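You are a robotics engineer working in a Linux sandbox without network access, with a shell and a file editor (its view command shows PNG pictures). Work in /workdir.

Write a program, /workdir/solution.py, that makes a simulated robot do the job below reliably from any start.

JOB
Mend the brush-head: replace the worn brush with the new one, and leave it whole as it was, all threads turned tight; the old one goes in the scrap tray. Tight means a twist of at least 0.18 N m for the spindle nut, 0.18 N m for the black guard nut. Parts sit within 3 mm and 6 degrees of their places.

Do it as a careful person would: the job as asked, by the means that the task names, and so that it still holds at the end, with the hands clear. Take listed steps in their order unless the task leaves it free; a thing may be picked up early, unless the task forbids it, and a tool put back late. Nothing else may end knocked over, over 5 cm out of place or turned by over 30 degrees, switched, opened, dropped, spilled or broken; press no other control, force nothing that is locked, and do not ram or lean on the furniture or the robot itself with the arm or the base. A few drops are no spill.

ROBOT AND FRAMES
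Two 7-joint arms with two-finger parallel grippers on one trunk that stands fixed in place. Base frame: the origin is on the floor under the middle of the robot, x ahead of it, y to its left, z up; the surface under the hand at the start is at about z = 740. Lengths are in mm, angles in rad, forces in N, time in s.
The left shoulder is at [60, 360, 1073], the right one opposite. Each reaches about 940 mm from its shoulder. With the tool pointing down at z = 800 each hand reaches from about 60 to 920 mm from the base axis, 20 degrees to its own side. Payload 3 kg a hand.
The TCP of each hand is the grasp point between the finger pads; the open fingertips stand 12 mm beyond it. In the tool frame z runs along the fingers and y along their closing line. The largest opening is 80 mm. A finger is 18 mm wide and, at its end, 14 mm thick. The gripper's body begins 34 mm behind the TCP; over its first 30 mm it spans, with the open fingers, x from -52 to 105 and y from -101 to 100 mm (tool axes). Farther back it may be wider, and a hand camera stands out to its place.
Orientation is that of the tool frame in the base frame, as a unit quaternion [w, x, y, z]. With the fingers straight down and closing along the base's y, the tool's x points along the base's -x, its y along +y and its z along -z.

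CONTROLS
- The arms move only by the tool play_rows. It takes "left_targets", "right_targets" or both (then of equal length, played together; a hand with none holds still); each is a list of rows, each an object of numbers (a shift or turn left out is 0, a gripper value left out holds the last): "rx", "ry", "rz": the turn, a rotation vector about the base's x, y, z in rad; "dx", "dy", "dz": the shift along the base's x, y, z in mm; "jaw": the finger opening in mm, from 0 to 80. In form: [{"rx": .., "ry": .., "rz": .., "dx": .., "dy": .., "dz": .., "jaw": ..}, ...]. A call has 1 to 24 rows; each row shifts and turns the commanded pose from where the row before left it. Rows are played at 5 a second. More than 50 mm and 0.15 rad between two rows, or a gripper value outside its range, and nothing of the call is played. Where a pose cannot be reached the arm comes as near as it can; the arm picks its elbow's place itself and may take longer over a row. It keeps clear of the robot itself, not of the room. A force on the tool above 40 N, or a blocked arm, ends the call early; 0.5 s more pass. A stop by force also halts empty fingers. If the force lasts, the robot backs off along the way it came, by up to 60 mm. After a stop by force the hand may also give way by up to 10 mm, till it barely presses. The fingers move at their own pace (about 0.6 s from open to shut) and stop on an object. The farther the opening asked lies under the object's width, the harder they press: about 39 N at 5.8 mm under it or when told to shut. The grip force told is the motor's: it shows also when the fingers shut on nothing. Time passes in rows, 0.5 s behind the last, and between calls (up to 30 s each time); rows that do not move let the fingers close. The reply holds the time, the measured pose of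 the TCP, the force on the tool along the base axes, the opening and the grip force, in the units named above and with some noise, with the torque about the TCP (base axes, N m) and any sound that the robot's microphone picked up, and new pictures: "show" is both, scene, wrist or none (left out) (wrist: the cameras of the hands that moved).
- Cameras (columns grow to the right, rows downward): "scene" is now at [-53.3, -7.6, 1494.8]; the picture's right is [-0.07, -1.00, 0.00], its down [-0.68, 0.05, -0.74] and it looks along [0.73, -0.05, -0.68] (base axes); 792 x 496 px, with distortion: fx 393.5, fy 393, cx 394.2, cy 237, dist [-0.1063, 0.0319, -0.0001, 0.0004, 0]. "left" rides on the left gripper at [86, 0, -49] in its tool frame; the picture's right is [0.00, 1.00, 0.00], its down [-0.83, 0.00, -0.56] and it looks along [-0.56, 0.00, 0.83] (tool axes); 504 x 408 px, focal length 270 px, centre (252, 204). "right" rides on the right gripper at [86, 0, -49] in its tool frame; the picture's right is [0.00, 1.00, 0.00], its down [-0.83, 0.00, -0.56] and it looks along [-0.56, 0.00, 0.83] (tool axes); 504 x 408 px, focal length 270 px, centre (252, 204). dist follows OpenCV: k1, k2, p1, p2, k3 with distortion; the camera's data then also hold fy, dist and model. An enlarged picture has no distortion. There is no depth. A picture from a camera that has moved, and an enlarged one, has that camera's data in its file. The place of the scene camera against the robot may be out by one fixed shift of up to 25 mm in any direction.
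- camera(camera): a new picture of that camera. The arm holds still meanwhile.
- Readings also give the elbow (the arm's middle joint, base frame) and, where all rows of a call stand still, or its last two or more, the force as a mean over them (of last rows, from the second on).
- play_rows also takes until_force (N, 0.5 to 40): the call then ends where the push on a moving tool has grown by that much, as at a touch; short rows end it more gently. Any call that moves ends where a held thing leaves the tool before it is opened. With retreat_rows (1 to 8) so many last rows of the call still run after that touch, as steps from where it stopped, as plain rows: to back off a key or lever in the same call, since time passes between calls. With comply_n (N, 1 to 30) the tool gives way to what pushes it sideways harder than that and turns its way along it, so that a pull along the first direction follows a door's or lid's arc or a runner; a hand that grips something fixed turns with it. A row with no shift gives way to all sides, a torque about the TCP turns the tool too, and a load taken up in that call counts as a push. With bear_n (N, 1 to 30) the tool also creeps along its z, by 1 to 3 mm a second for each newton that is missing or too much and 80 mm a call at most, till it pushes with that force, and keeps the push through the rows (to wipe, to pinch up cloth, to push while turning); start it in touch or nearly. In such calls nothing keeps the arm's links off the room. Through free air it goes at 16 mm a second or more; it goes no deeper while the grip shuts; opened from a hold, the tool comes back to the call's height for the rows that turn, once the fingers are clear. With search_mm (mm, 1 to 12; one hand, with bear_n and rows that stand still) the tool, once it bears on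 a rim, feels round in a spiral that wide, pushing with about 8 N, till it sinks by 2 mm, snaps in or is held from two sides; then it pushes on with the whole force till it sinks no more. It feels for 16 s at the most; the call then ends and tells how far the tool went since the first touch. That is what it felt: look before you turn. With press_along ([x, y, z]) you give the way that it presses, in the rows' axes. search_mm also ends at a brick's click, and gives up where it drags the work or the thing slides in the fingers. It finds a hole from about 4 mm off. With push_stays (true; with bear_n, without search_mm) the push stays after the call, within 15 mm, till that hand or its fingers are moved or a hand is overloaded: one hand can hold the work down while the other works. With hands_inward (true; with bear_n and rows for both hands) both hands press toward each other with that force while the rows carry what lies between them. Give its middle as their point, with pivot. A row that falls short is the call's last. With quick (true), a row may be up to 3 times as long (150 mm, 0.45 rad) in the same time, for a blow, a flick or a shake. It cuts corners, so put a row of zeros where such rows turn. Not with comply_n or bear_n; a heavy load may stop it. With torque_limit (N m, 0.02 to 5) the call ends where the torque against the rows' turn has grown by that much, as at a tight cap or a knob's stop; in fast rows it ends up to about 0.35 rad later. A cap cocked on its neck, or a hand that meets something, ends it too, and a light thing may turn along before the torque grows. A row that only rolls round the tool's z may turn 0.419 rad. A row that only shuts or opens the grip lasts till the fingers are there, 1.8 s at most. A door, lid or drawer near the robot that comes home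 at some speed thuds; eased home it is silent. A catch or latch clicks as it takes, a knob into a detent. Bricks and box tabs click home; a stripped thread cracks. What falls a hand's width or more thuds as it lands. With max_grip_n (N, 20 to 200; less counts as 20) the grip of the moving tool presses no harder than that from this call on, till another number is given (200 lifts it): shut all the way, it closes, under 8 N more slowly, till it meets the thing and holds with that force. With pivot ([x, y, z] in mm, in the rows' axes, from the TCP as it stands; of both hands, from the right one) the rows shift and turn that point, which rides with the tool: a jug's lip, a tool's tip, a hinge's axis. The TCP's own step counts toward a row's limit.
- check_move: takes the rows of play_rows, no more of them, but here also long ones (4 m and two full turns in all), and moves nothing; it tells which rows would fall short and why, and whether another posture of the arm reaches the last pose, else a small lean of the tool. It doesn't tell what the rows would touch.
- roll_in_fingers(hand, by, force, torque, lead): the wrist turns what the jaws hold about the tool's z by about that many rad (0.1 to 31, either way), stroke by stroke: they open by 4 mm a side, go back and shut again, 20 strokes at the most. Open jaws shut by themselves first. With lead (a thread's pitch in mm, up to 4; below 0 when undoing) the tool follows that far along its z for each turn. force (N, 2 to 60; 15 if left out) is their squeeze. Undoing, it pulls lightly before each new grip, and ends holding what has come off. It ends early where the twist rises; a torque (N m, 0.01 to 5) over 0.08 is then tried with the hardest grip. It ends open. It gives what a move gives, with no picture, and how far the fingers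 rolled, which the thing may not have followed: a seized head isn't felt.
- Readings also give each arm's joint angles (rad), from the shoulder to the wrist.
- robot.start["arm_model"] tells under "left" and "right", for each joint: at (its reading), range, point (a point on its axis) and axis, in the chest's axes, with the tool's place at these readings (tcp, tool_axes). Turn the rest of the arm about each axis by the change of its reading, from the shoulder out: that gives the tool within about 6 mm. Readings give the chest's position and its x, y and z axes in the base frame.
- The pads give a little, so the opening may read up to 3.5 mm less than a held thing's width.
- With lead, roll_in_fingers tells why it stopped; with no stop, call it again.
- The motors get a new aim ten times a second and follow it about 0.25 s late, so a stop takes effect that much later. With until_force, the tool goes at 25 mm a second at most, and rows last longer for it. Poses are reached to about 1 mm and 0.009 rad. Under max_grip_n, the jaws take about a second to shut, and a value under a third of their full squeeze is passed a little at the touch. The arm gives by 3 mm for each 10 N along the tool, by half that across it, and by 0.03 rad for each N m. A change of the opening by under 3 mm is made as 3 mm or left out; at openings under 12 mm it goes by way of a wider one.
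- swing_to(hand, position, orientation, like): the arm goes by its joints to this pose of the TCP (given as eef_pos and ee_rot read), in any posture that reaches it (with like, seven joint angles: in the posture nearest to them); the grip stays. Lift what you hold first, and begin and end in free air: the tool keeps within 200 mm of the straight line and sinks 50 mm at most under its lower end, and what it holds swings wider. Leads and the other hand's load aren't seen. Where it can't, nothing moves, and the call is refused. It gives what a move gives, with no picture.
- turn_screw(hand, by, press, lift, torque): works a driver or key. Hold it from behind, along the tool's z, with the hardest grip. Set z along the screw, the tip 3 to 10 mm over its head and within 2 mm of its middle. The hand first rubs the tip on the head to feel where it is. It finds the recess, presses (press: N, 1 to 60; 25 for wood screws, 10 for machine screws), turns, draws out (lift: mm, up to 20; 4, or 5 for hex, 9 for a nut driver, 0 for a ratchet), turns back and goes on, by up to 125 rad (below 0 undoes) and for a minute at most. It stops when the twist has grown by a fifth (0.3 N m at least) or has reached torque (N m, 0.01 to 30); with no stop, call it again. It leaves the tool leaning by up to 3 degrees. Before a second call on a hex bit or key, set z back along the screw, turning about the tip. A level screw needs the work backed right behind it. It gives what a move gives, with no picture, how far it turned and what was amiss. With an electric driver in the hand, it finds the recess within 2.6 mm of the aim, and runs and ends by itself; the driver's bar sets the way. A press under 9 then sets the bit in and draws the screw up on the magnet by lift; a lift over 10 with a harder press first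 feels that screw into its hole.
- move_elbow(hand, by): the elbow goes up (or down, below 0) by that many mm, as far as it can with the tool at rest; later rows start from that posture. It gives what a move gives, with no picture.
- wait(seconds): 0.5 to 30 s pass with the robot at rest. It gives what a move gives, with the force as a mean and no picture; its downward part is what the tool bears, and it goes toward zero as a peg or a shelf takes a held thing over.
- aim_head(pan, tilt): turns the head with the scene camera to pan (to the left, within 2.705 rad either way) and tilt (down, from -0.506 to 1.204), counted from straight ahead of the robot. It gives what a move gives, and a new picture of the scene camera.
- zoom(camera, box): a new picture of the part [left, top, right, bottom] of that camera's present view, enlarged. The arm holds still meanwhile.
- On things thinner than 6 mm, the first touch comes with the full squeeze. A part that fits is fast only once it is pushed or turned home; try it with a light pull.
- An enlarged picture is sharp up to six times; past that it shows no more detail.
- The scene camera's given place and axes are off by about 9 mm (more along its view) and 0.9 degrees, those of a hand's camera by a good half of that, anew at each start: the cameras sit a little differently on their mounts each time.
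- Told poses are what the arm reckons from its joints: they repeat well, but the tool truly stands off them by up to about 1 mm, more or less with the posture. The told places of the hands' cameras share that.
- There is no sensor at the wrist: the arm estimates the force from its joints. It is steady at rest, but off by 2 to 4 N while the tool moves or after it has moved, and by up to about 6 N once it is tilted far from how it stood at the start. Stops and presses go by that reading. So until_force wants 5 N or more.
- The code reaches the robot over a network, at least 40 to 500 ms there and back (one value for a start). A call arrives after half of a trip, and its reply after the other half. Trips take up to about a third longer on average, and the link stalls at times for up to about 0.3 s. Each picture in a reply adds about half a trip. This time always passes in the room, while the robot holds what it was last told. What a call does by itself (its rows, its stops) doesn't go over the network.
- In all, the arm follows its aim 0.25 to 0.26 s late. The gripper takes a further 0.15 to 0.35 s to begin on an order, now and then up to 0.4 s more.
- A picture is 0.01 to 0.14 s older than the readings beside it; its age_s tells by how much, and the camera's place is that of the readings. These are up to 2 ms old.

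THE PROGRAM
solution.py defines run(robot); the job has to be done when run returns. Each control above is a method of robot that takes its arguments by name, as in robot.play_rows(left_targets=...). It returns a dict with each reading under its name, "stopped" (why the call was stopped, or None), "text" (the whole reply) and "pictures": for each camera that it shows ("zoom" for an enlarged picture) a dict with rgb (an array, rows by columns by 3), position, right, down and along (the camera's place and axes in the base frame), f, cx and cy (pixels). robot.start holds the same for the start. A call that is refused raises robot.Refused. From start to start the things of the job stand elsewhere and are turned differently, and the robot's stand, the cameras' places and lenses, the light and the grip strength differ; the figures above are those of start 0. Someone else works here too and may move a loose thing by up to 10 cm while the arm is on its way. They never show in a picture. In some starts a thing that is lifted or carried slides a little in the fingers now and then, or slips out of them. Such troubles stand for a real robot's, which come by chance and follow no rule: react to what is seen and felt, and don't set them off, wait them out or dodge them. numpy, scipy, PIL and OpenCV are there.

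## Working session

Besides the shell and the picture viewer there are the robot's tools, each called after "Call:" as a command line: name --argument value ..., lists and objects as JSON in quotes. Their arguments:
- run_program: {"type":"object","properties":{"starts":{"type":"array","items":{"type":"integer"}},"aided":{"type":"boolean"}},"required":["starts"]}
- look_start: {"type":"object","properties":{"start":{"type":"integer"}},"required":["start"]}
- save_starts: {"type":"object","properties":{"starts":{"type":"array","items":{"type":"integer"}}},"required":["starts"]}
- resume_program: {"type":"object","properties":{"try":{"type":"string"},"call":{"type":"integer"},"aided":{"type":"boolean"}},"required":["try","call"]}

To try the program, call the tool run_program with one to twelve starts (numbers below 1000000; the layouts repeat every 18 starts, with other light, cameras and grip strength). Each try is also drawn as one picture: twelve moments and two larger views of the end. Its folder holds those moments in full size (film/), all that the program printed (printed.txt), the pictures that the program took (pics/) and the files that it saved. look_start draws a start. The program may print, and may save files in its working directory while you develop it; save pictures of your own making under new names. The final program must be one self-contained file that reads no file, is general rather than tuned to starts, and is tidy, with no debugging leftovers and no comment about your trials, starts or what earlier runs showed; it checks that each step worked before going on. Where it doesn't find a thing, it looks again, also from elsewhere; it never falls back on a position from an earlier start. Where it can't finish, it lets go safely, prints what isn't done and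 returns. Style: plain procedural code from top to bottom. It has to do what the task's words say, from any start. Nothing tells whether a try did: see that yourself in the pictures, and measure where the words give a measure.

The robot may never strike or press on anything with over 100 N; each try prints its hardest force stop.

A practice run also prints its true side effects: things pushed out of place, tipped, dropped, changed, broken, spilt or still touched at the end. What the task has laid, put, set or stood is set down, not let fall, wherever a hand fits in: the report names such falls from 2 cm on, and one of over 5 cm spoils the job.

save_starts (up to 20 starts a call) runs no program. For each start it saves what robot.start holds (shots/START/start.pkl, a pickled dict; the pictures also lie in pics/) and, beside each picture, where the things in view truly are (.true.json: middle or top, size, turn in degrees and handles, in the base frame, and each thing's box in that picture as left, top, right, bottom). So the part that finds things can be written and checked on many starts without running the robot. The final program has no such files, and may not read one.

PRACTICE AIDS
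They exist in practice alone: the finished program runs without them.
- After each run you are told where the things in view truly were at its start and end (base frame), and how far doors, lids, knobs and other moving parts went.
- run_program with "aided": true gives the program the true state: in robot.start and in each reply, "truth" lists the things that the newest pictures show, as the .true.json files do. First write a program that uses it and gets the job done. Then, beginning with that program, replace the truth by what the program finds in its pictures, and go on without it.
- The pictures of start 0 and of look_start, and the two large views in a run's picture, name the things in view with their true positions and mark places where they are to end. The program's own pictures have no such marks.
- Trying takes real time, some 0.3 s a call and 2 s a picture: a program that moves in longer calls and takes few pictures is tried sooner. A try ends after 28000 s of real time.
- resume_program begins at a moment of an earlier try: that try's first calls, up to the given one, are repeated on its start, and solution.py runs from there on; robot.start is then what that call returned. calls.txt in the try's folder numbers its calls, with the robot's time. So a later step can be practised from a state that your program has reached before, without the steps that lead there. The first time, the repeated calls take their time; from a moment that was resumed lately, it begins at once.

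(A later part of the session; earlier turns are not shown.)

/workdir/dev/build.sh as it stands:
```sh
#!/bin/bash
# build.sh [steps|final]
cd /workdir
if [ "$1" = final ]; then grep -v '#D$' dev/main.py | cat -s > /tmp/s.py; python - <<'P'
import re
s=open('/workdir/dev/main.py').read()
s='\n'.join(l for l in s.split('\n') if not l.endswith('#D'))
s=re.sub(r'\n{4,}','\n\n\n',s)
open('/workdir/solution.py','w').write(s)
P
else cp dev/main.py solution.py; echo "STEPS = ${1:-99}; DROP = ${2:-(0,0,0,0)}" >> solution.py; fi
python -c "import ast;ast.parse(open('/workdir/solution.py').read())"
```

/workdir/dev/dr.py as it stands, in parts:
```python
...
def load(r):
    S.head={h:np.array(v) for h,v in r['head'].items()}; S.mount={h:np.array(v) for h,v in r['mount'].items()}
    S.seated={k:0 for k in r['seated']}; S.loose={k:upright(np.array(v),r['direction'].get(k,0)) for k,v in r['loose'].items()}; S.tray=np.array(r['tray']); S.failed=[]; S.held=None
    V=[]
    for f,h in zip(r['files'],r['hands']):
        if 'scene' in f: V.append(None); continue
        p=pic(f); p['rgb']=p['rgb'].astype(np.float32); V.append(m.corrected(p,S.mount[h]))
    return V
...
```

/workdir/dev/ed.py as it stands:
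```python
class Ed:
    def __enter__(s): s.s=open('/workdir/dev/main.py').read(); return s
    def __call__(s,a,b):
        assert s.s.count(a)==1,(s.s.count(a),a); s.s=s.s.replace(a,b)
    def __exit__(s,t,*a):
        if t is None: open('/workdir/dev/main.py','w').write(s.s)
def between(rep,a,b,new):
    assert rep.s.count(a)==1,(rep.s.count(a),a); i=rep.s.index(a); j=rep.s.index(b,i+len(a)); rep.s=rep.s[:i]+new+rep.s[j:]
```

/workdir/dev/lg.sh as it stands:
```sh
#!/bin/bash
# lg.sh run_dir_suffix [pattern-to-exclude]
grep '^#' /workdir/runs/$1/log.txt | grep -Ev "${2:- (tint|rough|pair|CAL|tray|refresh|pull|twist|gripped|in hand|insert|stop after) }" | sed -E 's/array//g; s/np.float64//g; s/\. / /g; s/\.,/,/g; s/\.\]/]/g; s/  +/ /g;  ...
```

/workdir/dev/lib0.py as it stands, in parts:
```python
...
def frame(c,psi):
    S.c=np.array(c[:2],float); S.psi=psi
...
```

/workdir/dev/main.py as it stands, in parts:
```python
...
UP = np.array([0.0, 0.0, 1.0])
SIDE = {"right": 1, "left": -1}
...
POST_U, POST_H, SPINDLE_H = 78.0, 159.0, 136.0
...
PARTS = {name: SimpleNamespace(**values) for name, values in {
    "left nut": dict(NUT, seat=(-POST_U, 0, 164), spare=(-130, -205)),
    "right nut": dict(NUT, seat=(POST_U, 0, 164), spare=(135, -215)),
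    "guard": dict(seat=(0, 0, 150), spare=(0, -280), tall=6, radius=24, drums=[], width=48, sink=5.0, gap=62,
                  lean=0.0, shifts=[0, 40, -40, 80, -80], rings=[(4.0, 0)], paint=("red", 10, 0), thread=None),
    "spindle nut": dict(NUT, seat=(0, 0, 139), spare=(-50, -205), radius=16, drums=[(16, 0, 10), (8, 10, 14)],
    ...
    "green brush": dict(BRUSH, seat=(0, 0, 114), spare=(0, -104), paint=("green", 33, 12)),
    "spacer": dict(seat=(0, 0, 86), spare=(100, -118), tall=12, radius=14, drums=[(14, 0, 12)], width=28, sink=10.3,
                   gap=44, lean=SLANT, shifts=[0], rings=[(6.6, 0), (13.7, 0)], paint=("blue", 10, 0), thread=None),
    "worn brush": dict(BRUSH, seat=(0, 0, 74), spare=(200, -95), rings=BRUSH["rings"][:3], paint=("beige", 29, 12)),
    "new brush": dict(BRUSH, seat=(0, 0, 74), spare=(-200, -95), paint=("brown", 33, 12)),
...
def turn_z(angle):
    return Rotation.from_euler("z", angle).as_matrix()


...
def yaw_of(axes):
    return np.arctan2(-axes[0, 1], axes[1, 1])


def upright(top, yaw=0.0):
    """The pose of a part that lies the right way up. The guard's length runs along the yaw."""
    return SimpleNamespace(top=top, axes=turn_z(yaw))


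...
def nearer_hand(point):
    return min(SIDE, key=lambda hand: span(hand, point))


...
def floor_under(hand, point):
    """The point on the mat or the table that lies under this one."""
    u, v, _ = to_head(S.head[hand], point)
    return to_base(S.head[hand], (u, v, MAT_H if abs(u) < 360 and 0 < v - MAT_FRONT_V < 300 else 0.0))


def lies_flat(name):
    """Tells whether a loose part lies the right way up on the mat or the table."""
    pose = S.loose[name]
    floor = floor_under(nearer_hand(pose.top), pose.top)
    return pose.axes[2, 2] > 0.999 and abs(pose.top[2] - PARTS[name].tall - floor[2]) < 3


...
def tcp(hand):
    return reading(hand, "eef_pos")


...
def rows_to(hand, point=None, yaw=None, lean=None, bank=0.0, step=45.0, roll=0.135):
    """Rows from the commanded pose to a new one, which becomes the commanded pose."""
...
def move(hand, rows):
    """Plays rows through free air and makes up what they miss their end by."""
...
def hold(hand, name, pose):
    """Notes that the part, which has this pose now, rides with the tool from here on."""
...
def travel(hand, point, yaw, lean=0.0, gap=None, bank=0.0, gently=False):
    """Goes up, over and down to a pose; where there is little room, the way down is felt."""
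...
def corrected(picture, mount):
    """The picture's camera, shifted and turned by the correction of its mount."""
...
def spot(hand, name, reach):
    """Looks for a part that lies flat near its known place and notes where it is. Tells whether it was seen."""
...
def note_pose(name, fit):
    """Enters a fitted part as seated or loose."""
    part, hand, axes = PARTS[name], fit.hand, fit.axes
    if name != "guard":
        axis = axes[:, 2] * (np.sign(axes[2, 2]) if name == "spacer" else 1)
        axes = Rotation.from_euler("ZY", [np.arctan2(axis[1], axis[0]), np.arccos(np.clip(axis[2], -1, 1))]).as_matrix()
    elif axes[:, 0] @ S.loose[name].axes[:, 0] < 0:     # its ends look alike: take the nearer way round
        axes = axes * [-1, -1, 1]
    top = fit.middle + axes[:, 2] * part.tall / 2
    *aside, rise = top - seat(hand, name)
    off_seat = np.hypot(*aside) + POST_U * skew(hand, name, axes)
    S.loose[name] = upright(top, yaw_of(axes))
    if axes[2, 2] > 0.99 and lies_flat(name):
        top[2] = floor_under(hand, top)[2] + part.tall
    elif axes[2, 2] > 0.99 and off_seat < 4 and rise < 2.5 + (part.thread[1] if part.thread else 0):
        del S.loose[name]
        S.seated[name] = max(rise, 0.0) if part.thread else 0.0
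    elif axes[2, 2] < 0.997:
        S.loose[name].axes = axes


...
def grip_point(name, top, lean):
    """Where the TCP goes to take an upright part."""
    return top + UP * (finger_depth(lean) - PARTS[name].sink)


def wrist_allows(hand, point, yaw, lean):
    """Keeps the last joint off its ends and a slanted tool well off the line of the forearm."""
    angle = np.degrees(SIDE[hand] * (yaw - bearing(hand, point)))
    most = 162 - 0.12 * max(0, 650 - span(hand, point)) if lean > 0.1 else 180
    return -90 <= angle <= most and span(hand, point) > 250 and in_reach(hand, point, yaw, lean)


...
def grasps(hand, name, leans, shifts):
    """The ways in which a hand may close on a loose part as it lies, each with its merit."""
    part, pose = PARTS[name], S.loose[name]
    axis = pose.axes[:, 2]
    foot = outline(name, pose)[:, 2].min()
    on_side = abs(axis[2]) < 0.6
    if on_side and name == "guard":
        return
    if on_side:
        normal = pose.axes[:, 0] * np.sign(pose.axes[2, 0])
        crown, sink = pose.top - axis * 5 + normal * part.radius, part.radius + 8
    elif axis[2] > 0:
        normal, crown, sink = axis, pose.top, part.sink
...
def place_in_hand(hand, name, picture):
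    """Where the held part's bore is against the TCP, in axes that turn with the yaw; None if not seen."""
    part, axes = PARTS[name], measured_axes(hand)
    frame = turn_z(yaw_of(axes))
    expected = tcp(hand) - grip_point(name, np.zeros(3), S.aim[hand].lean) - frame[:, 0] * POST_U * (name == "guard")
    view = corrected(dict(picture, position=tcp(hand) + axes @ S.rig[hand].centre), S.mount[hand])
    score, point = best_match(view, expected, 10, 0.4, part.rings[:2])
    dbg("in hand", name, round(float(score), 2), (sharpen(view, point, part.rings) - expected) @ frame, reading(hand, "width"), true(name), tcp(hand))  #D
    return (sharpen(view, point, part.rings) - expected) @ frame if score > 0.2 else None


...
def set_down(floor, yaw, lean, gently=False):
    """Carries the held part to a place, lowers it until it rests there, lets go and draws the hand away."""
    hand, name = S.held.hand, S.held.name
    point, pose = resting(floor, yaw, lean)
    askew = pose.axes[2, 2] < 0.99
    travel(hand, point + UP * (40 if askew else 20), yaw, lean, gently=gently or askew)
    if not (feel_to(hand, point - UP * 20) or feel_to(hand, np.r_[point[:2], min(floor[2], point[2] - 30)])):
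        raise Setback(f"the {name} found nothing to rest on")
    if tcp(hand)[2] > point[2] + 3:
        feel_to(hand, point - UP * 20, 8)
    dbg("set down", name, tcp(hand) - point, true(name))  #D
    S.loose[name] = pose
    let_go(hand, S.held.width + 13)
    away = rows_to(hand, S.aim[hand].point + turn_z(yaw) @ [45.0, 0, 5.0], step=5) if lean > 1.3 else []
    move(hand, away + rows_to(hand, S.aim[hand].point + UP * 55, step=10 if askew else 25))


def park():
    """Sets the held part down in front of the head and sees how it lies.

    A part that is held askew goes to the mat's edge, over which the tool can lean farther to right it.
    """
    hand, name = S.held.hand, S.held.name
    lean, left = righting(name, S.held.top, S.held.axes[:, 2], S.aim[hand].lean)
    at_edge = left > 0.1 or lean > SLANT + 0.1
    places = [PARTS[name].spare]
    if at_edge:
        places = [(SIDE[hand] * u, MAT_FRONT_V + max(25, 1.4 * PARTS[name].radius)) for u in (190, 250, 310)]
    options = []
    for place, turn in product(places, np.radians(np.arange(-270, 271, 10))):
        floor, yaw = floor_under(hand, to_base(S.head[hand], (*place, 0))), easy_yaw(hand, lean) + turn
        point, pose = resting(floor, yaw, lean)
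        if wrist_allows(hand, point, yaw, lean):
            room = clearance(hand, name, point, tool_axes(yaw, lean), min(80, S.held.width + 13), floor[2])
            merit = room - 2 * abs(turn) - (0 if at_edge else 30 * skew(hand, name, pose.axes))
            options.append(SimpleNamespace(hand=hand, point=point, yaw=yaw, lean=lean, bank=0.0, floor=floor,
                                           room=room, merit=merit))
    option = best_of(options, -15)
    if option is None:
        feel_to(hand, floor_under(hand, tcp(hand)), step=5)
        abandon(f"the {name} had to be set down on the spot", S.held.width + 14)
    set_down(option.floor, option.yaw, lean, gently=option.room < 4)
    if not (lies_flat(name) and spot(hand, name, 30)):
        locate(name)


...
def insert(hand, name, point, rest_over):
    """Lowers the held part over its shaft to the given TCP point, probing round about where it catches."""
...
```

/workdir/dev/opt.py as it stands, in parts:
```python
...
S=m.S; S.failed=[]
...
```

```bash
cd /workdir; sed -n 1200,1645p dev/main.py
```

```text
    body = outline(name, pose)
    crown = pose.top if pose.axes[2, 2] > 0.8 else np.r_[body.mean(0)[:2], body[:, 2].max()]
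    for hand, lean, turn in product(SIDE, (0.0, SLANT / 2, SLANT), np.radians(np.arange(-270, 271, 10))):
        yaw = easy_yaw(hand, lean) + turn
        axes = tool_axes(yaw, lean)
        point = crown - axes @ [-9.0 if lean else 0.0, 0.0, 12.0]
        if wrist_allows(hand, point, yaw, lean):
            room = clearance(hand, name, point, axes, 0, body[:, 2].min())
            options.append(SimpleNamespace(hand=hand, point=point, yaw=yaw, lean=lean, bank=0.0, room=room,
                                           merit=room - abs(turn) - 3 * lean))
    option = best_of(options, -3)
    if option is None:
        raise Setback(f"the {name} lies where no hand can get at it")
    hand = option.hand
    travel(hand, option.point + UP * 30, option.yaw, option.lean, gap=0, gently=True)
    if feel_to(hand, option.point - UP * 6) and tcp(hand)[2] < option.point[2] + 10:
        rows = rows_to(hand, S.aim[hand].point + freest_way(hand, name), step=3)
        play(hand, [{"dz": 0}] * 4 + rows, bear_n=7, press_along=[0, 0, -1])
        adopt_pose(hand)
    dbg("dragged", name, tcp(hand) - option.point, reading(hand, "ft_force"), true(name))  #D
    move(hand, rows_to(hand, S.aim[hand].point + UP * 40, step=20))
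    locate(name)


def rescue(name):
    """Takes a part that lies awkwardly in whatever way is open, and parks it as nearly upright as can be.

    Where no way is open, or two have just failed, the part is dragged instead.
    """
    leans = (0.0, np.radians(-30), BACKWARD, OUTREACH, np.radians(25), SLANT)
    grasp = best_of([grasp for hand in SIDE for grasp in grasps(hand, name, leans, PARTS[name].shifts)], -3)
    if grasp is not None:
        S.failed.append(grasp)
    if grasp is None or len(S.failed) % 3 == 0:
        return drag(name)
    hand = grasp.hand
    travel(hand, grasp.point + grasp.normal * 30, grasp.yaw, grasp.lean, grasp.gap, grasp.bank, gently=True)
    close_on(hand, name, grasp.point, grasp.width, max(3.0, grasp.bite - 4.5))
    dbg("rescue", name, reading(hand, "width"), round(grasp.width, 1), tcp(hand) - grasp.point, true(name))  #D
    hold(hand, name, S.loose[name])
    u, v, h = to_head(S.head[hand], grasp.point)
    lift(hand, S.aim[hand].point + UP * (max(15, 180 - h) if abs(u) < 110 and abs(v) < 70 else 15))
    S.failed.clear()
    park()


def pick(grasp, name):
    """Looks at a flat part from close by and takes it. Tells whether it still lay where it was thought to."""
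    hand, yaw, lean = grasp.hand, grasp.yaw, grasp.lean
    travel(hand, grasp.point + UP * 50, yaw, lean, gap=grasp.gap + 20)
    if not spot(hand, name, 30):
        locate(name)
        return False
    pose = S.loose[name]
    point = grip_point(name, pose.top, lean)
    turn = wrap(yaw_of(pose.axes) - yaw, np.pi) if name == "guard" else 0.0
    if np.linalg.norm(point - grasp.point) > 8 or abs(turn) > 0.15:
        return False
    move(hand, [{"jaw": float(grasp.gap)}] + rows_to(hand, point + UP * 30, yaw + turn))
    close_on(hand, name, point)
    for across in yaw + SIDE[hand] * np.pi / 2 * np.array([-1, 1]) if name != "guard" and lean == 0 else ():
        room = clearance(hand, name, point, tool_axes(across, lean), grasp.gap, pose.top[2] - PARTS[name].tall)
        if wrist_allows(hand, point, across, lean) and room > 2:        # a second grip, crosswise, centres it
            move(hand, [{"jaw": float(grasp.gap)}] + rows_to(hand, point + UP * 25)
                 + rows_to(hand, yaw=across, roll=0.4) + rows_to(hand, point + UP * 15))
            close_on(hand, name, point)
            break
    hold(hand, name, pose)
    S.held.seen = place_in_hand(hand, name, photograph(hand))
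    return True


def fetch(hand, name, lean):
    """Gets a loose part into this hand with this lean; from an awkward place it is first brought to the front."""
    for _ in range(8):
        grasp = best_of(grasps(hand, name, [lean], [0]), 2) if lies_flat(name) else None
        if grasp is None:
            rescue(name)
        elif pick(grasp, name):
            return
        if name in S.seated:
            break
    raise Setback(f"the {name} could not be picked up")


# ---------------------------------------------------------------- threads

def comes_off(hand):
    """Pulls lightly on the gripped nut and tells whether it followed."""
    start, height = S.aim[hand].point, tcp(hand)[2]
    play(hand, rows_to(hand, start + UP * 4.5))
    dbg("pull", tcp(hand)[2] - height, reading(hand, "ft_force"))  #D
    if tcp(hand)[2] - height > 2.2:
        return True
    play(hand, rows_to(hand, start))
    return False


def regrip(hand, name, point, yaw):
    """Lets go of a nut, turns back above the guard's ribs and grips it again."""
    let_go(hand, PARTS[name].gap)
    above = point + UP * (8 if PARTS[name].seat[0] else 0)
    rows = rows_to(hand, above) + rows_to(hand, yaw=yaw, roll=0.41) + rows_to(hand, point)
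    if not play(hand, rows):
        if S.reply["stopped"]:
            raise Setback(f"the fingers met something beside the {name}")
        play(hand, rows_to(hand, point))
    grip(hand, name)


def unscrew(hand, name, lean):
    """Turns the gripped nut anticlockwise, stroke by stroke, until it is free in the fingers."""
    pitch, free = PARTS[name].thread
    first, last = stroke_ends(hand, name, lean)
    low = grip_point(name, seat(hand, name), lean)
    turns = S.seated[name] / pitch
    while turns < 14:
        start = S.aim[hand].yaw
        point = low + UP * min(free, pitch * (turns + (last - start) / (2 * np.pi)))
        play(hand, rows_to(hand, point, last, roll=0.41))
        turns += max(0.1, (S.aim[hand].yaw - start) / (2 * np.pi))
        S.seated[name] = min(free, turns * pitch)
        if turns * pitch > free - 0.8 and comes_off(hand):
            dbg("free after", turns)  #D
            return
        regrip(hand, name, point, first)
    raise Setback(f"the {name} does not come off")


def tighten(hand):
    """Turns on in small steps while the twist builds up, and returns the twist reached.

    The reading is noisy and has an offset, so three are averaged and counted from what the empty hand reads.
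    """
    twists, offset = [], np.median(S.idle_twists[hand][-16:])
    for _ in range(10):
        play(hand, rows_to(hand, yaw=S.aim[hand].yaw - 0.04))
        twists.append(reading(hand, "wrist_torque")[2] - offset)
        dbg("twist", round(twists[-1], 2), true(S.name))  #D
        if len(twists) >= 3 and not 0.12 < np.mean(twists[-3:]) < TIGHT_NM:
            break
    return np.mean(twists[-3:])


def screw_down(hand, name, lean):
    """Turns the gripped nut, which rests on its thread, clockwise until it is tight."""
    pitch = PARTS[name].thread[0]
    last, first = stroke_ends(hand, name, lean)
    low = np.r_[S.aim[hand].point[:2], grip_point(name, seat(hand, name), lean)[2]]
    play(hand, rows_to(hand, S.aim[hand].point - UP))
    rise, turns, tested = S.seated[name], 0.0, False
    for _ in range(50 if lean else 22):
        start = S.aim[hand].yaw
        left = max(0.0, rise - pitch * (turns + (start - last) / (2 * np.pi)))
        point = low + UP * left
        rows = rows_to(hand, point - UP * 0.7 * (turns < 1), last, roll=0.41 if left > 0.5 else 0.15)
        finished = play(hand, rows, torque_limit=TIGHT_NM)
        turns += (start - S.aim[hand].yaw) / (2 * np.pi)
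        S.seated[name] = max(0.0, rise - pitch * turns)
        if not finished:
            dbg("stop after", turns)  #D
            twist = tighten(hand)
            if twist >= TIGHT_NM:
                dbg("tight after", turns)  #D
                print(f"The {name} is tight: {twist:.2f} N m after {turns:.2f} turns.")
                return
            if S.aim[hand].yaw - last > 0.5 and S.reply["stopped"] is None:
                continue
        if turns > 1.2 and not tested:
            tested = True
            if comes_off(hand):
                lift_off(hand, name, lean)
                raise Setback(f"the {name} did not take the thread")
        regrip(hand, name, point, first)
    raise Setback(f"the {name} does not get tight")


# ---------------------------------------------------------------- steps of the job

def over_shaft(hand, name, point, lean):
    """The TCP straight above a point at which the held part is just clear of its shaft's tip."""
    part = PARTS[name]
    tip = S.head[hand][2] + (POST_H if part.seat[2] > 145 else SPINDLE_H)
    return grip_point(name, np.r_[point[:2], tip + part.tall + 8], lean)


def grip_on_head(hand, name, stroke_end):
    """Grips a seated part, a nut with the wrist at one end of its stroke. Returns the tool's lean."""
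    yaw, lean = work_pose(hand, name)
    over = np.r_[seat(hand, name)[:2], travel_level(hand)]
    check_head(hand, over, S.head[hand][3] if name == "guard" else yaw, lean, gap=80)
    point = grip_point(name, seat(hand, name) + UP * S.seated[name], lean)
    if PARTS[name].thread:
        yaw = stroke_ends(hand, name, lean)[stroke_end]
    travel(hand, over, yaw, lean, gap=PARTS[name].gap)
    move(hand, rows_to(hand, point + UP * 25, step=25))
    close_on(hand, name, point)
    dbg("gripped", name, reading(hand, "width"), tcp(hand) - point, true(name))  #D
    return lean


def lift_off(hand, name, lean):
    """Draws the gripped part off its shaft."""
    aim = S.aim[hand]
    hold(hand, name, upright(aim.point - grip_point(name, np.zeros(3), lean), post_line(hand)))
    lift(hand, over_shaft(hand, name, aim.point, lean))


def take_from_head(hand, name):
    lean = grip_on_head(hand, name, 0)
    if PARTS[name].thread:
        unscrew(hand, name, lean)
    lift_off(hand, name, lean)


def is_parked(name):
    if name in S.seated or not lies_flat(name):
        return False
    pose = S.loose[name]
    miss = np.linalg.norm(to_head(S.head["right"], pose.top)[:2] - PARTS[name].spare)
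    return miss < 20 and skew("right", name, pose.axes) < 0.25


def take_off(name):
    """Brings a part from the head to the place where it waits."""
    for _ in range(6):
        if is_parked(name):
            return
        if name in S.seated:
            take_from_head(nearer_hand(seat("right", name)), name)
            park()
        else:
            rescue(name)
    raise Setback(f"the {name} could not be laid aside")


def scrap(name):
    """Takes the part off the head and sets it down in the tray."""
    hand = nearer_hand(S.tray)
    if name in S.seated:
        take_from_head(hand, name)
    elif S.loose[name].axes[2, 2] < -0.98 and np.linalg.norm((S.loose[name].top - S.tray)[:2]) < 30:
        return
    else:
        fetch(hand, name, SLANT)
    yaw = bearing(hand, S.tray) + SIDE[hand] * np.radians(152)
    travel(hand, np.r_[S.tray[:2], travel_level(hand)] + turn_z(yaw) @ [175.0, 0, 0], yaw, SLANT)
    tray = spot_tray(look(hand), hand, S.tray)
    if tray is None:
        park()
        find_tray()
        raise Setback("the tray was not where it had been")
    S.tray = tray
    set_down(np.r_[tray[:2], S.head[hand][2] + TRAY_FLOOR_H] + turn_z(yaw) @ [5.0, 0, 0], yaw, SLANT)
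    if not spot(hand, name, 20):
        locate(name)
    if name in S.seated or np.linalg.norm((S.loose[name].top - tray)[:2]) > 30:
        raise Setback(f"the {name} is not in the tray")


def insert(hand, name, point, rest_over):
    """Lowers the held part over its shaft to the given TCP point, probing round about where it catches."""
    probes = [(0, 0)] + [(radius, 2 * np.pi * k / count) for radius, count in ((1.4, 6), (2.8, 10))
                         for k in range(count)]
    for radius, angle in probes:
        goal = point + turn_z(angle) @ [radius, 0, 0]
        if radius:
            play(hand, rows_to(hand, S.aim[hand].point + UP * 3))
            play(hand, rows_to(hand, np.r_[goal[:2], S.aim[hand].point[2] + 1.5]))
        for force in (6, 9):
            feel_to(hand, goal - UP * 4, force)
            dbg("insert", name, radius, force, tcp(hand) - point, reading(hand, "ft_force"))  #D
            if tcp(hand)[2] - point[2] < rest_over:
                return
    raise Setback(f"the {name} does not go over its shaft")


def set_on_head(hand, name):
    """Fetches a loose part and lowers it over its shaft, a nut onto its thread. Returns the tool's lean."""
    part = PARTS[name]
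    yaw, lean = work_pose(hand, name)
    over = np.r_[seat(hand, name)[:2], travel_level(hand)]
    if name == "guard":
        check_head(hand, over, S.head[hand][3], lean, gap=80)
    fetch(hand, name, lean)
    if name == "guard":
        travel(hand, over, yaw, lean)
        picture = photograph(hand)
    else:
        picture = check_head(hand, over, yaw, lean)
    offset = place_in_hand(hand, name, picture)
    if offset is None or S.held.seen is None or np.linalg.norm(offset - S.held.seen) > 1.2:
        raise Setback(f"the {name} has shifted in the fingers")
    yaw = work_pose(hand, name)[0]
    if name == "guard":
        yaw += offset[1] / POST_U
        offset[1] = 0
    elif lean <= 0:
        offset[0] = 0           # from so low an angle the camera cannot tell this from a change of height
    if part.thread:
        yaw = stroke_ends(hand, name, lean)[1]
    rise = part.thread[1] if part.thread else 0.0
    point = grip_point(name, seat(hand, name), lean) + UP * rise - turn_z(yaw) @ offset
    travel(hand, np.r_[point[:2], over[2]], yaw, lean)
    move(hand, rows_to(hand, over_shaft(hand, name, point, lean), step=20))
    insert(hand, name, point, 1.8 if part.thread else 2.7)
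    S.held, S.seated[name] = None, rise
    return lean


def sits_home(hand, name):
    """Rises from a part that was just let go and tells whether the camera sees it down on its seat."""
    move(hand, rows_to(hand, S.aim[hand].point + UP * 45, step=20))
    bore = seat(hand, name) - turn_z(S.aim[hand].yaw)[:, 0] * POST_U * (name == "guard")
    score, seen = best_match(look(hand), bore, 10, 0.5, PARTS[name].rings[:2])
    dbg("seated", name, round(float(score), 2), seen - bore, true(name))  #D
    if score < 0.18 or np.linalg.norm(seen - bore) > 2.5 or S.seated[name] > 1:
        del S.seated[name]
        S.loose[name] = upright(seat(hand, name), post_line(hand))
        locate(name)
    return S.seated.get(name, np.inf) < 2


def put_on(name):
    """Sets a part in its place on the head and, if it is a nut, screws it down."""
    part = PARTS[name]
    if name in S.seated and not part.thread:
        return
    hand = nearer_hand(S.loose[name].top if name == "new brush" else seat("right", name))
    lean = grip_on_head(hand, name, 1) if name in S.seated else set_on_head(hand, name)
    if part.thread:
        screw_down(hand, name, lean)
    let_go(hand, part.gap)
    if not sits_home(hand, name):
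        if name in S.seated:
            take_from_head(hand, name)
        raise Setback(f"the {name} did not go down onto its seat")


def make_safe():
    """Sets down whatever is held, lets go of whatever is gripped and takes the hands away."""
    if S.held:
        park()
    for hand in SIDE:
        if reading(hand, "finger_force") > 5:
            let_go(hand, max(reading(hand, "width") + 8, 34))
    for hand in SIDE:
        rest(hand)


def persist(step, name):
    """Does a step; after a setback it sees what has become of the part and tries again."""
    S.name = name; dbg("=====", step.__name__, name)  #D
    setbacks, S.failed = [], []
    while len(setbacks) < ATTEMPTS and sum(isinstance(setback, NotFound) for setback in setbacks) < 2:
        try:
            if setbacks:
                make_safe()
                if name in S.loose:
                    locate(name)
            return step(name)
        except (Setback, S.robot.Refused) as setback:
            print(f"Setback: {setback}.")
            dbg("SETBACK", setback)  #D
            setbacks.append(setback)
    raise setbacks[-1]


def prepare(name):
    """Finds the head, the tray and the part that is to go in."""
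    make_safe()
    first = find_head()
    for hand in (first, OTHER[first]):
        calibrate(hand)
    find_tray()
    S.loose[name] = upright(to_base(S.head["left"], (-240, -50, MAT_H)))
    locate(name)


def record(hand, name, views, near, fit):  #D
    dbg("FIT", name, round(float(fit.quality), 2), to_head(S.head[hand], fit.middle).round(1), "tilt", np.degrees(np.arccos(fit.axes[2, 2])).round(), S.fits, is_plausible(hand, name, fit), fit.middle.round(1), true(name))  #D
    import pickle; pickle.dump(dict(hand=hand, name=name, near=near, truth=S.truth, S={k: getattr(S, k) for k in ("head", "seated", "loose", "tray")}, views=[dict(vars(v), rgb=cv2.imencode(".png", v.rgb.clip(0, 255).round().astype(np.uint8))[1]) for v in views]), open(f"fit{S.calls[0]}.pkl", "wb"))  #D
def trial(name):  #D
    if S.first:  #D
        S.first = False; hand = nearer_hand(seat("right", name)); yaw, lean = work_pose(hand, name); fetch(hand, name, lean)  #D
        travel(hand, np.r_[seat(hand, name)[:2], travel_level(hand)], yaw, lean)  #D
        S.robot.last = S.held; S.robot.left = S.robot.rng.uniform(*DROP[1:3]); park()  #D
    take_off(name)  #D
class Tap:  #D
    def __init__(s, robot): s.r = robot; s.Refused = robot.Refused; s.start = robot.start; s.last = None; s.rng = np.random.default_rng(int(robot.start['pictures']['scene']['rgb'].sum()))  #D
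    def __getattr__(s, k):  #D
        def call(**kw):  #D
            S.calls[0] += 1; drop = False  #D
            if DROP[2] and S.reply['time_s'] > (2700 if STEPS > 20 else 2300): raise RuntimeError('practice time is up')  #D
            if k == 'play_rows' and S.held and S.held.hand + '_targets' in kw:  #D
                rows = kw[S.held.hand + '_targets']  #D
                if s.last is not S.held: s.last = S.held; s.left = s.rng.uniform(*DROP[1:3]) if s.rng.random() < DROP[0] * (3 if S.held.name == 'guard' else 1) / (1 + sum('INJECT ' + S.held.name in l for l in S.log)) else 1e9  #D
                for i, row in enumerate(rows):  #D
                    s.left -= np.hypot(row.get('dx', 0), row.get('dy', 0)) + DROP[3] * abs(row.get('dz', 0))  #D
                    if s.left < 0:  #D
                        rows = [dict(r) for r in rows[:i + 2]]; rows[max(i - 1, 0)]['jaw'] = float(min(80, S.held.width + 14)); kw[S.held.hand + '_targets'] = rows; drop = True; dbg('INJECT', S.held.name); break  #D
            r = getattr(s.r, k)(**kw)  #D
            if drop: r['stopped'] = 'left the tool (injected)'  #D
            if r.get('truth'): S.truth = r['truth']  #D
            if k == 'check_move' and 'every row' not in r['text']: dbg('check', r['text'][:200])  #D
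            return r  #D
        return call  #D


def run(robot):
    S.calls, S.truth, S.log = [0], [], []  #D
    S.robot, S.reply, S.random = robot, robot.start, np.random.default_rng(0)
    S.robot = Tap(robot)  #D
    S.aim, S.head, S.mount, S.tint, S.rig, S.idle_twists = {}, {}, {}, {}, {}, {}
    S.seated = {name: 0.0 for name in PARTS if name != "new brush"}
    S.loose, S.failed, S.held, S.tray = {}, [], None, None
    for hand in SIDE:
        adopt_pose(hand)
        S.mount[hand], S.tint[hand], S.idle_twists[hand] = np.zeros(6), np.ones(3), []
        camera, axes = corrected(robot.start["pictures"][hand], S.mount[hand]), measured_axes(hand)
        S.rig[hand] = SimpleNamespace(centre=(camera.centre - tcp(hand)) @ axes, axes=axes.T @ camera.axes)
    covers = ["left nut", "right nut", "guard", "spindle nut", "flange", "green brush", "spacer"]
    steps = ([("find the head, the tray and the new brush", prepare, "new brush")]
             + [(f"take off the {name}", take_off, name) for name in covers]
             + [("put the worn brush in the scrap tray", scrap, "worn brush")]
             + [(f"fit the {name}", put_on, name) for name in ["new brush"] + covers[::-1]])
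    steps = steps[:STEPS]  #D
    try:
        while steps:
            persist(*steps[0][1:])
            steps.pop(0)
            if not steps and STEPS < 10:  #D
                for n in S.robot.rng.permutation(TRIALS).tolist():  #D
                    if S.reply["time_s"] < 1700: S.first = True; persist(trial, n)  #D
    except (Setback, robot.Refused) as trouble:
        print(f"Gave up because {trouble}. Not done: " + "; ".join(step[0] for step in steps) + ".")
    finally: open("log.txt", "w").write("\n".join(S.log))  #D
    for _ in range(3):
        try:
            make_safe()
            break
        except (Setback, robot.Refused) as trouble:
            print(f"The hands are not clear yet: {trouble}.")
    if not steps:
        print("The brush-head is mended.")
    dbg("END"); open("log.txt", "w").write("\n".join(S.log) + "\n")  #D
```

```bash
cd /workdir; cat dev/opt.py; ls shots | wc -l; python - <<'P'
import pickle,glob,numpy as np,sys
sys.path.insert(0,'dev')
import main as m
from scipy.spatial.transform import Rotation
out=[]
for f in sorted(glob.glob('shots/*/start.pkl')):
    s=pickle.load(open(f,'rb'))
    for h in ('left','right'):
        cam=m.corrected(s['pictures'][h],np.zeros(6))
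        axes=Rotation.from_quat(np.roll(s[h+'_ee_rot'],-1)).as_matrix()
        c=(cam.centre-np.array(s[h+'_eef_pos']))@axes; A=axes.T@cam.axes
        e=A@[0,-cam.middle[1]/cam.f,1]
        out.append([*c,cam.f,np.degrees(np.arctan2(e[0],e[2])),c[0]+e[0]/e[2]*(7-c[2]),c[0]+e[0]/e[2]*(60-c[2])])
out=np.array(out); print(len(out)); print(np.percentile(out,[0,5,25,50,75,95,100],axis=0))
P
```

```text
import numpy as np, main as m, sys
S=m.S; S.failed=[]
L=[(659,-37,-93),(762,11,-76.2),(626,10,-89),(721,73,-77),(691,-112,-100),(663,-16,-98),(686,-15,-97),(625,72,-90),(631,-67,-94),(668,-17,-96),(684,65,-83),(783,45,-78),(704,89,-78),(720,75,-83),(652,-47,-93),(710,29,-97),(706,-27,-96),(651,-61,-97)]
order=["spacer","green brush","flange","spindle nut","guard","right nut","left nut"]
def count(name,spare=None,worst=False):
    out=[]
    for x,y,a in L:
        head=np.array([x,y,740.,np.radians(a+90)]); S.head={h:head for h in m.SIDE}; S.tray=m.to_base(head,(279,75,37))
        k=order.index(name) if name in order else 0; S.seated={n:0 for n in ["new brush"]*(name in order)+order[:k]}
        S.loose={n:m.upright(m.floor_under('left',m.to_base(head,(*(spare if spare and n==name else m.PARTS[n].spare),0)))+m.UP*m.PARTS[n].tall,m.post_line('left')) for n in order[k:]+[name]}
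        hand={'new brush':'left','worn brush':'right'}.get(name) or m.nearer_hand(m.seat('right',name))
        g=[g for g in m.grasps(hand,name,[m.PARTS[name].lean],[0]) if g.room>2]
        out.append(hand[0]+str(len(g)))
    return ' '.join(out)
if __name__=='__main__':
    for n in order[:5]+['new brush','worn brush']: print(n,count(n))
    for sp in ((100,-125),(110,-128),(140,-125),(170,-122)): print(sp,count('spacer',sp))
21
42
[[ 84.3   -0.1  -49.5  270.5    2.65  86.76  89.21]
 [ 85.6   -0.07 -49.4  270.5    2.66  88.27  90.83]
 [ 85.8    0.21 -49.2  270.5    2.75  88.47  91.05]
 [ 85.9    0.3  -48.7  270.5    2.79  88.63  91.22]
 [ 86.     0.4  -48.41 270.5    2.83  88.72  91.34]
 [ 86.19   0.5  -48.23 270.5    2.87  88.94  91.56]
 [ 86.5    0.57 -46.1  270.5    2.9   89.26  91.88]]
```

```bash
cd /workdir/dev; cat > /tmp/e1.py <<'P'
from ed import *
with Ed() as rep:
    rep('''def lies_flat(name):
    """Tells whether a loose part lies the right way up on the mat or the table."""
    pose = S.loose[name]
    floor = floor_under(nearer_hand(pose.top), pose.top)
    return pose.axes[2, 2] > 0.999 and abs(pose.top[2] - PARTS[name].tall - floor[2]) < 3
''','''def laid_flat(hand, name):
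    """The pose of a loose part if it lies flat; the two hands put the floor a few mm apart."""
    pose = S.loose[name]
    return upright(floor_under(hand, pose.top) + UP * PARTS[name].tall, yaw_of(pose.axes))


def lies_flat(name):
    """Tells whether a loose part lies the right way up on the mat or the table."""
    pose = S.loose[name]
    return pose.axes[2, 2] > 0.999 and any(abs(pose.top[2] - laid_flat(hand, name).top[2]) < 3 for hand in SIDE)


def pose_for(hand, name):
    """The pose of a loose part as this hand reckons it."""
    return laid_flat(hand, name) if lies_flat(name) else S.loose[name]
''')
    rep('''        top[2] = floor_under(hand, top)[2] + part.tall
''','''        S.loose[name] = laid_flat(hand, name)
''')
    rep('''    part, pose = PARTS[name], S.loose[name]
    axis = pose.axes[:, 2]
''','''    part, pose = PARTS[name], pose_for(hand, name)
    axis = pose.axes[:, 2]
''')
    rep('''    hold(hand, name, S.loose[name])
''','''    hold(hand, name, pose_for(hand, name))
''')
    rep('''def wrist_allows(hand, point, yaw, lean):
''','''def lead(hand, name):
    """How far off its middle a part is picked up: the guard so far that the hand's camera sees the nearer hole."""
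    camera = S.rig[hand].centre + S.rig[hand].axes @ S.mount[hand][:3]
    return max(0.0, POST_U + 10 - camera[0]) if name == "guard" else 0.0


def wrist_allows(hand, point, yaw, lean):
''')
    rep('''    expected = tcp(hand) - grip_point(name, np.zeros(3), S.aim[hand].lean) - frame[:, 0] * POST_U * (name == "guard")
''','''    expected = tcp(hand) - grip_point(name, np.zeros(3), S.aim[hand].lean)
    expected -= frame[:, 0] * (POST_U * (name == "guard") - lead(hand, name))
''')
    rep('''    move(hand, away + rows_to(hand, S.aim[hand].point + UP * 55, step=10 if askew else 25))
''','''    above = S.aim[hand].point + turn_z(yaw) @ [-lead(hand, name), 0, 55.0]
    move(hand, away + rows_to(hand, above, step=10 if askew else 25))
''')
    rep('''    travel(hand, grasp.point + UP * 50, yaw, lean, gap=grasp.gap + 20)
    if not spot(hand, name, 30):
''','''    aside = [-lead(hand, name), 0, 0]
    travel(hand, grasp.point + turn_z(yaw) @ aside + UP * 50, yaw, lean, gap=grasp.gap + 20)
    S.loose[name] = pose_for(hand, name)
    if not spot(hand, name, 30):
''')
    rep('''        return False
    move(hand, [{"jaw": float(grasp.gap)}] + rows_to(hand, point + UP * 30, yaw + turn))
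''','''        return False
    point += turn_z(yaw + turn) @ aside
    move(hand, [{"jaw": float(grasp.gap)}] + rows_to(hand, point + UP * 30, yaw + turn))
''')
    rep('''        yaw += offset[1] / POST_U
        offset[1] = 0
''','''        yaw += offset[1] / (POST_U - lead(hand, name))
        offset[:2] = offset[0] + lead(hand, name), 0
''')
P
PYTHONPATH=. python /tmp/e1.py; sed -i 's/for sp in ((100,-125),(110,-128),(140,-125),(170,-122))/for sp in ((120,-122),(130,-122),(140,-120),(140,-125))/' opt.py; time python opt.py; cat f.sh c.sh; ls ../tries 2>/dev/null | tail -3; ls ..
```

```text
spacer r1 l5 l12 l8 r1 r2 r2 l12 r1 r2 l10 l6 l9 l10 r1 l12 r2 r1
green brush r10 l9 l10 l11 r10 r11 r11 l9 r9 r10 l10 l10 l10 l10 r10 l9 r10 r10
flange r27 l27 l27 l27 r27 r27 r27 l27 r27 r27 l27 l27 l27 l27 r27 l27 r27 r27
spindle nut r27 l27 l27 l27 r27 r27 r27 l27 r27 r27 l27 l27 l27 l27 r27 l27 r27 r27
guard r1 l1 l1 l1 r1 r1 r1 l1 r1 r1 l1 l1 l1 l1 r1 l1 r1 r1
new brush l15 l15 l15 l15 l15 l16 l16 l14 l14 l15 l15 l16 l14 l15 l15 l15 l15 l15
worn brush r15 r11 r15 r12 r15 r15 r15 r15 r14 r14 r15 r10 r14 r15 r15 r16 r15 r14
(120, -122) r2 l4 l11 l8 r2 r3 r3 l13 r1 r3 l10 l5 l9 l9 r2 l11 r3 r2
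(130, -122) r3 l5 l11 l8 r3 r4 r4 l14 r2 r3 l10 l6 l9 l10 r2 l11 r3 r3
(140, -120) r5 l6 l12 l9 r5 r5 r5 l15 r5 r5 l10 l6 l10 l9 r5 l10 r6 r6
(140, -125) r5 l6 l12 l9 r5 r5 r5 l15 r5 r5 l10 l7 l10 l9 r5 l10 r6 r6
#!/bin/bash
# f.sh run from-pattern [n]
/workdir/dev/lg.sh $1 ' (tint|rough|pair|CAL|tray|refresh|pull|twist|gripped|in hand|insert|stop after|elbow|SWING|RESYNC|suspects) ' 300| sed -E 's/\[\([-0-9]+, [0-9]+\).*\)\] //; s/(True|False) \[[^]]*\]/\1/' | awk "/$2/{f=1} f" | awk '/ FIT /{if(p!=""){n++}; p=$0; next} {if(p!=""){print p (n?" (+" n ")":""); p="";n=0}; print}' | cut -c1-150 | head -${3:-40}
#!/bin/bash
sed -E 's/ e=\[[^]]*\]//; s/eR=\[[^]]*\] //; s/\[\([-0-9]+, [0-9]+\).*\)\] //; s/Tz=.*w=/w=/; s/g=.*q=\[[^]]*\]//; s/ \((left|right) hand\).*//; s/(True|False) \[[^]]*\]/\1/; s/ +/ /g' | cut -c1-${1:-140}
dev
keep
pics
runs
shots
solution.py
start0
real	0m19.592s
user	0m19.110s
sys	0m0.668s
```

```bash
cd /workdir; ls runs | tail -8; grep -h " tray \[" runs/*/*/log.txt 2>/dev/null | sed -E 's/.*tray \[ *([-0-9.]+) +([-0-9.]+).*/\1 \2/' | awk '{printf "%d,%d\n",$1/10+0.5,$2/10}' | sort | uniq -c | sort -k1nr | head -40 | tr '\n' ' '; cat dev/lg.sh
```

```text
032_start412
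032_start413
032_start414
032_start415
032_start416
032_start417
033_start415
033_start416
#!/bin/bash
# lg.sh run_dir_suffix [pattern-to-exclude]
grep '^#' /workdir/runs/$1/log.txt | grep -Ev "${2:- (tint|rough|pair|CAL|tray|refresh|pull|twist|gripped|in hand|insert|stop after) }" | sed -E 's/array//g; s/np.float64//g; s/\. / /g; s/\.,/,/g; s/\.\]/]/g; s/  +/ /g; s/\[ /[/g; s/^# //' | cut -c1-${3:-260}
```

```bash
cd /workdir; grep -h " tray \[" runs/*/log.txt 2>/dev/null | sed -E 's/.*tray \[ *([-0-9.]+) +([-0-9.]+).*/\1 \2/' | awk '{printf "%d,%d\n",$1/10+0.5,$2/10}' | sort | uniq -c | sort -k1nr | head -40 | tr '\n' ' '; cd dev; cat > /tmp/e1.py <<'P'
from ed import *
with Ed() as rep:
    rep('spare=(100, -118)','spare=(140, -120)')
    rep('spare=(200, -95)','spare=(215, -95)')
    rep('for u in (190, 250, 310)','for u in (200, 255, 310)')
P
PYTHONPATH=. python /tmp/e1.py; sed -i '/for sp in/d' opt.py; python opt.py; ./build.sh 99
```

```text
    124 28,7      54 28,6 spacer r5 l6 l12 l9 r5 r5 r5 l15 r5 r5 l10 l6 l10 l9 r5 l10 r6 r6
green brush r10 l9 l10 l11 r10 r11 r11 l9 r9 r10 l10 l10 l10 l10 r10 l9 r10 r10
flange r27 l27 l27 l27 r27 r27 r27 l27 r27 r27 l27 l27 l27 l27 r27 l27 r27 r27
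spindle nut r27 l27 l27 l27 r27 r27 r27 l27 r27 r27 l27 l27 l27 l27 r27 l27 r27 r27
guard r1 l1 l1 l1 r1 r1 r1 l1 r1 r1 l1 l1 l1 l1 r1 l1 r1 r1
new brush l15 l15 l15 l15 l15 l16 l16 l14 l14 l15 l15 l16 l14 l15 l15 l15 l15 l15
worn brush r16 r11 r16 r12 r16 r15 r15 r16 r15 r15 r16 r10 r14 r15 r15 r16 r16 r16
```

Call:
run_program --starts '[415,416,404,410]' --aided true

```text
start 415: the program ran to its end; ended at 1166 s after 578 calls; force stops 0; side effects: none; picture: runs/034_start415/film.png
truly, at the start (base frame, mm): new brush middle [756.0, 250.0, 766.0], turned -7.0 degrees; green brush middle [762.0, 11.0, 840.0], turned -76.0 degrees; steel flange middle [762.0, 11.0, 859.0], turned -76.0 degrees; brush guard middle [762.0, 11.0, 891.0], turned -76.0 degrees; spindle nut middle [762.0, 11.0, 872.0], turned -76.0 degrees; black guard nut middle [743.0, 87.0, 897.0], turned -76.0 degrees; black guard nut middle [780.0, -65.0, 897.0], turned -76.0 degrees; worn brush middle [762.0, 11.0, 800.0], turned -76.0 degrees; scrap tray top [901.0, -243.0, 756.0], turned -76.0 degrees
truly, at the end (base frame, mm): new brush middle [763.0, 10.0, 800.0], turned -7.0 degrees; green brush middle [763.0, 10.0, 840.0], turned -76.0 degrees; steel flange middle [763.0, 10.0, 859.0], turned -166.0 degrees; brush guard middle [764.0, 10.0, 891.0], turned -76.0 degrees; black guard nut middle [744.0, 86.0, 897.0], turned 69.0 degrees; black guard nut middle [781.0, -66.0, 897.0], turned -120.0 degrees; worn brush middle [897.0, -240.0, 770.0], turned -110.0 degrees; scrap tray top [902.0, -244.0, 756.0], turned -76.0 degrees
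The spindle nut is tight: 0.67 N m after 5.99 turns.
The right nut is tight: 0.46 N m after 6.05 turns.
The left nut is tight: 0.48 N m after 6.03 turns.
The brush-head is mended.

start 416: the program ran to its end; ended at 1134 s after 592 calls; force stops 0; side effects: none; picture: runs/034_start416/film.png
truly, at the start (base frame, mm): new brush middle [630.0, 284.0, 766.0], turned 67.0 degrees; green brush middle [626.0, 10.0, 840.0], turned -89.0 degrees; steel flange middle [626.0, 10.0, 859.0], turned -89.0 degrees; brush guard middle [626.0, 10.0, 891.0], turned -89.0 degrees; spindle nut middle [626.0, 10.0, 872.0], turned -89.0 degrees; black guard nut middle [624.0, 88.0, 897.0], turned -89.0 degrees; black guard nut middle [628.0, -68.0, 897.0], turned -89.0 degrees; worn brush middle [626.0, 10.0, 800.0], turned -89.0 degrees; scrap tray top [708.0, -268.0, 756.0], turned -89.0 degrees; brush-head leaflet middle [885.0, 262.0, 873.0], turned -89.0 degrees; polisher gearbox middle [626.0, 10.0, 826.0], turned -89.0 degrees; polisher kit board middle [631.0, 10.0, 751.0], turned -89.0 degrees; scrap tray middle [708.0, -268.0, 764.0], turned -89.0 degrees
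truly, at the end (base frame, mm): new brush middle [627.0, 9.0, 800.0], turned 47.0 degrees; green brush middle [627.0, 10.0, 840.0], turned -89.0 degrees; steel flange middle [628.0, 10.0, 859.0], turned -179.0 degrees; brush guard middle [628.0, 9.0, 891.0], turned -88.0 degrees; spindle nut middle [627.0, 10.0, 872.0], turned 48.0 degrees; black guard nut middle [625.0, 87.0, 897.0], turned 62.0 degrees; black guard nut middle [629.0, -68.0, 897.0], turned -107.0 degrees; worn brush middle [703.0, -264.0, 770.0], turned -110.0 degrees; scrap tray top [709.0, -268.0, 756.0], turned -89.0 degrees
The spindle nut is tight: 0.48 N m after 6.07 turns.
The right nut is tight: 0.39 N m after 6.03 turns.
The left nut is tight: 0.37 N m after 6.05 turns.
The brush-head is mended.

start 404: the program ran to its end; ended at 1101 s after 584 calls; force stops 0; side effects: none; picture: runs/034_start404/film.png
truly, at the start (base frame, mm): new brush middle [663.0, 134.0, 766.0], turned -122.0 degrees; green brush middle [631.0, -67.0, 840.0], turned -94.0 degrees; steel flange middle [631.0, -67.0, 859.0], turned -94.0 degrees; brush guard middle [631.0, -67.0, 891.0], turned -94.0 degrees; black guard nut middle [636.0, 11.0, 897.0], turned -94.0 degrees; black guard nut middle [626.0, -145.0, 897.0], turned -94.0 degrees; worn brush middle [631.0, -67.0, 800.0], turned -94.0 degrees; scrap tray top [687.0, -351.0, 756.0], turned -94.0 degrees; polisher gearbox middle [631.0, -67.0, 826.0], turned -94.0 degrees; polisher kit board middle [636.0, -67.0, 751.0], turned -94.0 degrees; scrap tray middle [687.0, -351.0, 764.0], turned -94.0 degrees
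truly, at the end (base frame, mm): new brush middle [630.0, -66.0, 800.0], turned -131.0 degrees; green brush middle [631.0, -67.0, 840.0], turned -93.0 degrees; steel flange middle [631.0, -67.0, 859.0], turned -4.0 degrees; brush guard middle [631.0, -67.0, 891.0], turned -94.0 degrees; black guard nut middle [636.0, 11.0, 897.0], turned 53.0 degrees; black guard nut middle [626.0, -144.0, 897.0], turned -108.0 degrees; worn brush middle [681.0, -345.0, 770.0], turned -117.0 degrees; scrap tray top [687.0, -351.0, 756.0], turned -94.0 degrees; scrap tray middle [687.0, -351.0, 764.0], turned -94.0 degrees
The spindle nut is tight: 0.37 N m after 6.03 turns.
The right nut is tight: 0.35 N m after 6.03 turns.
The left nut is tight: 0.38 N m after 6.05 turns.
The brush-head is mended.

start 410: the program ran to its end; ended at 1101 s after 615 calls; force stops 0; side effects: none; picture: runs/034_start410/film.png
truly, at the start (base frame, mm): new brush middle [726.0, 122.0, 766.0], turned -169.0 degrees; green brush middle [652.0, -47.0, 840.0], turned -93.0 degrees; steel flange middle [652.0, -47.0, 859.0], turned -93.0 degrees; brush guard middle [652.0, -47.0, 891.0], turned -93.0 degrees; spindle nut middle [652.0, -47.0, 872.0], turned -93.0 degrees; black guard nut middle [656.0, 31.0, 897.0], turned -93.0 degrees; black guard nut middle [648.0, -125.0, 897.0], turned -93.0 degrees; worn brush middle [652.0, -47.0, 800.0], turned -93.0 degrees; scrap tray top [712.0, -330.0, 756.0], turned -93.0 degrees; scrap tray middle [712.0, -330.0, 764.0], turned -93.0 degrees; polisher gearbox middle [652.0, -47.0, 826.0], turned -93.0 degrees; polisher kit board middle [657.0, -47.0, 751.0], turned -93.0 degrees; brush-head leaflet middle [924.0, 179.0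, 873.0], turned -93.0 degrees
truly, at the end (base frame, mm): new brush middle [653.0, -47.0, 800.0], turned -139.0 degrees; green brush middle [653.0, -48.0, 840.0], turned -93.0 degrees; steel flange middle [653.0, -48.0, 859.0], turned 2.0 degrees; brush guard middle [652.0, -47.0, 891.0], turned -93.0 degrees; black guard nut middle [657.0, 30.0, 897.0], turned 50.0 degrees; black guard nut middle [648.0, -125.0, 897.0], turned -113.0 degrees; worn brush middle [707.0, -326.0, 770.0], turned -115.0 degrees; scrap tray top [712.0, -331.0, 756.0], turned -93.0 degrees
The spindle nut is tight: 0.38 N m after 6.05 turns.
Setback: the guard slipped out of the fingers.
The right nut is tight: 0.46 N m after 6.01 turns.
The left nut is tight: 0.46 N m after 6.02 turns.
The brush-head is mended.
```

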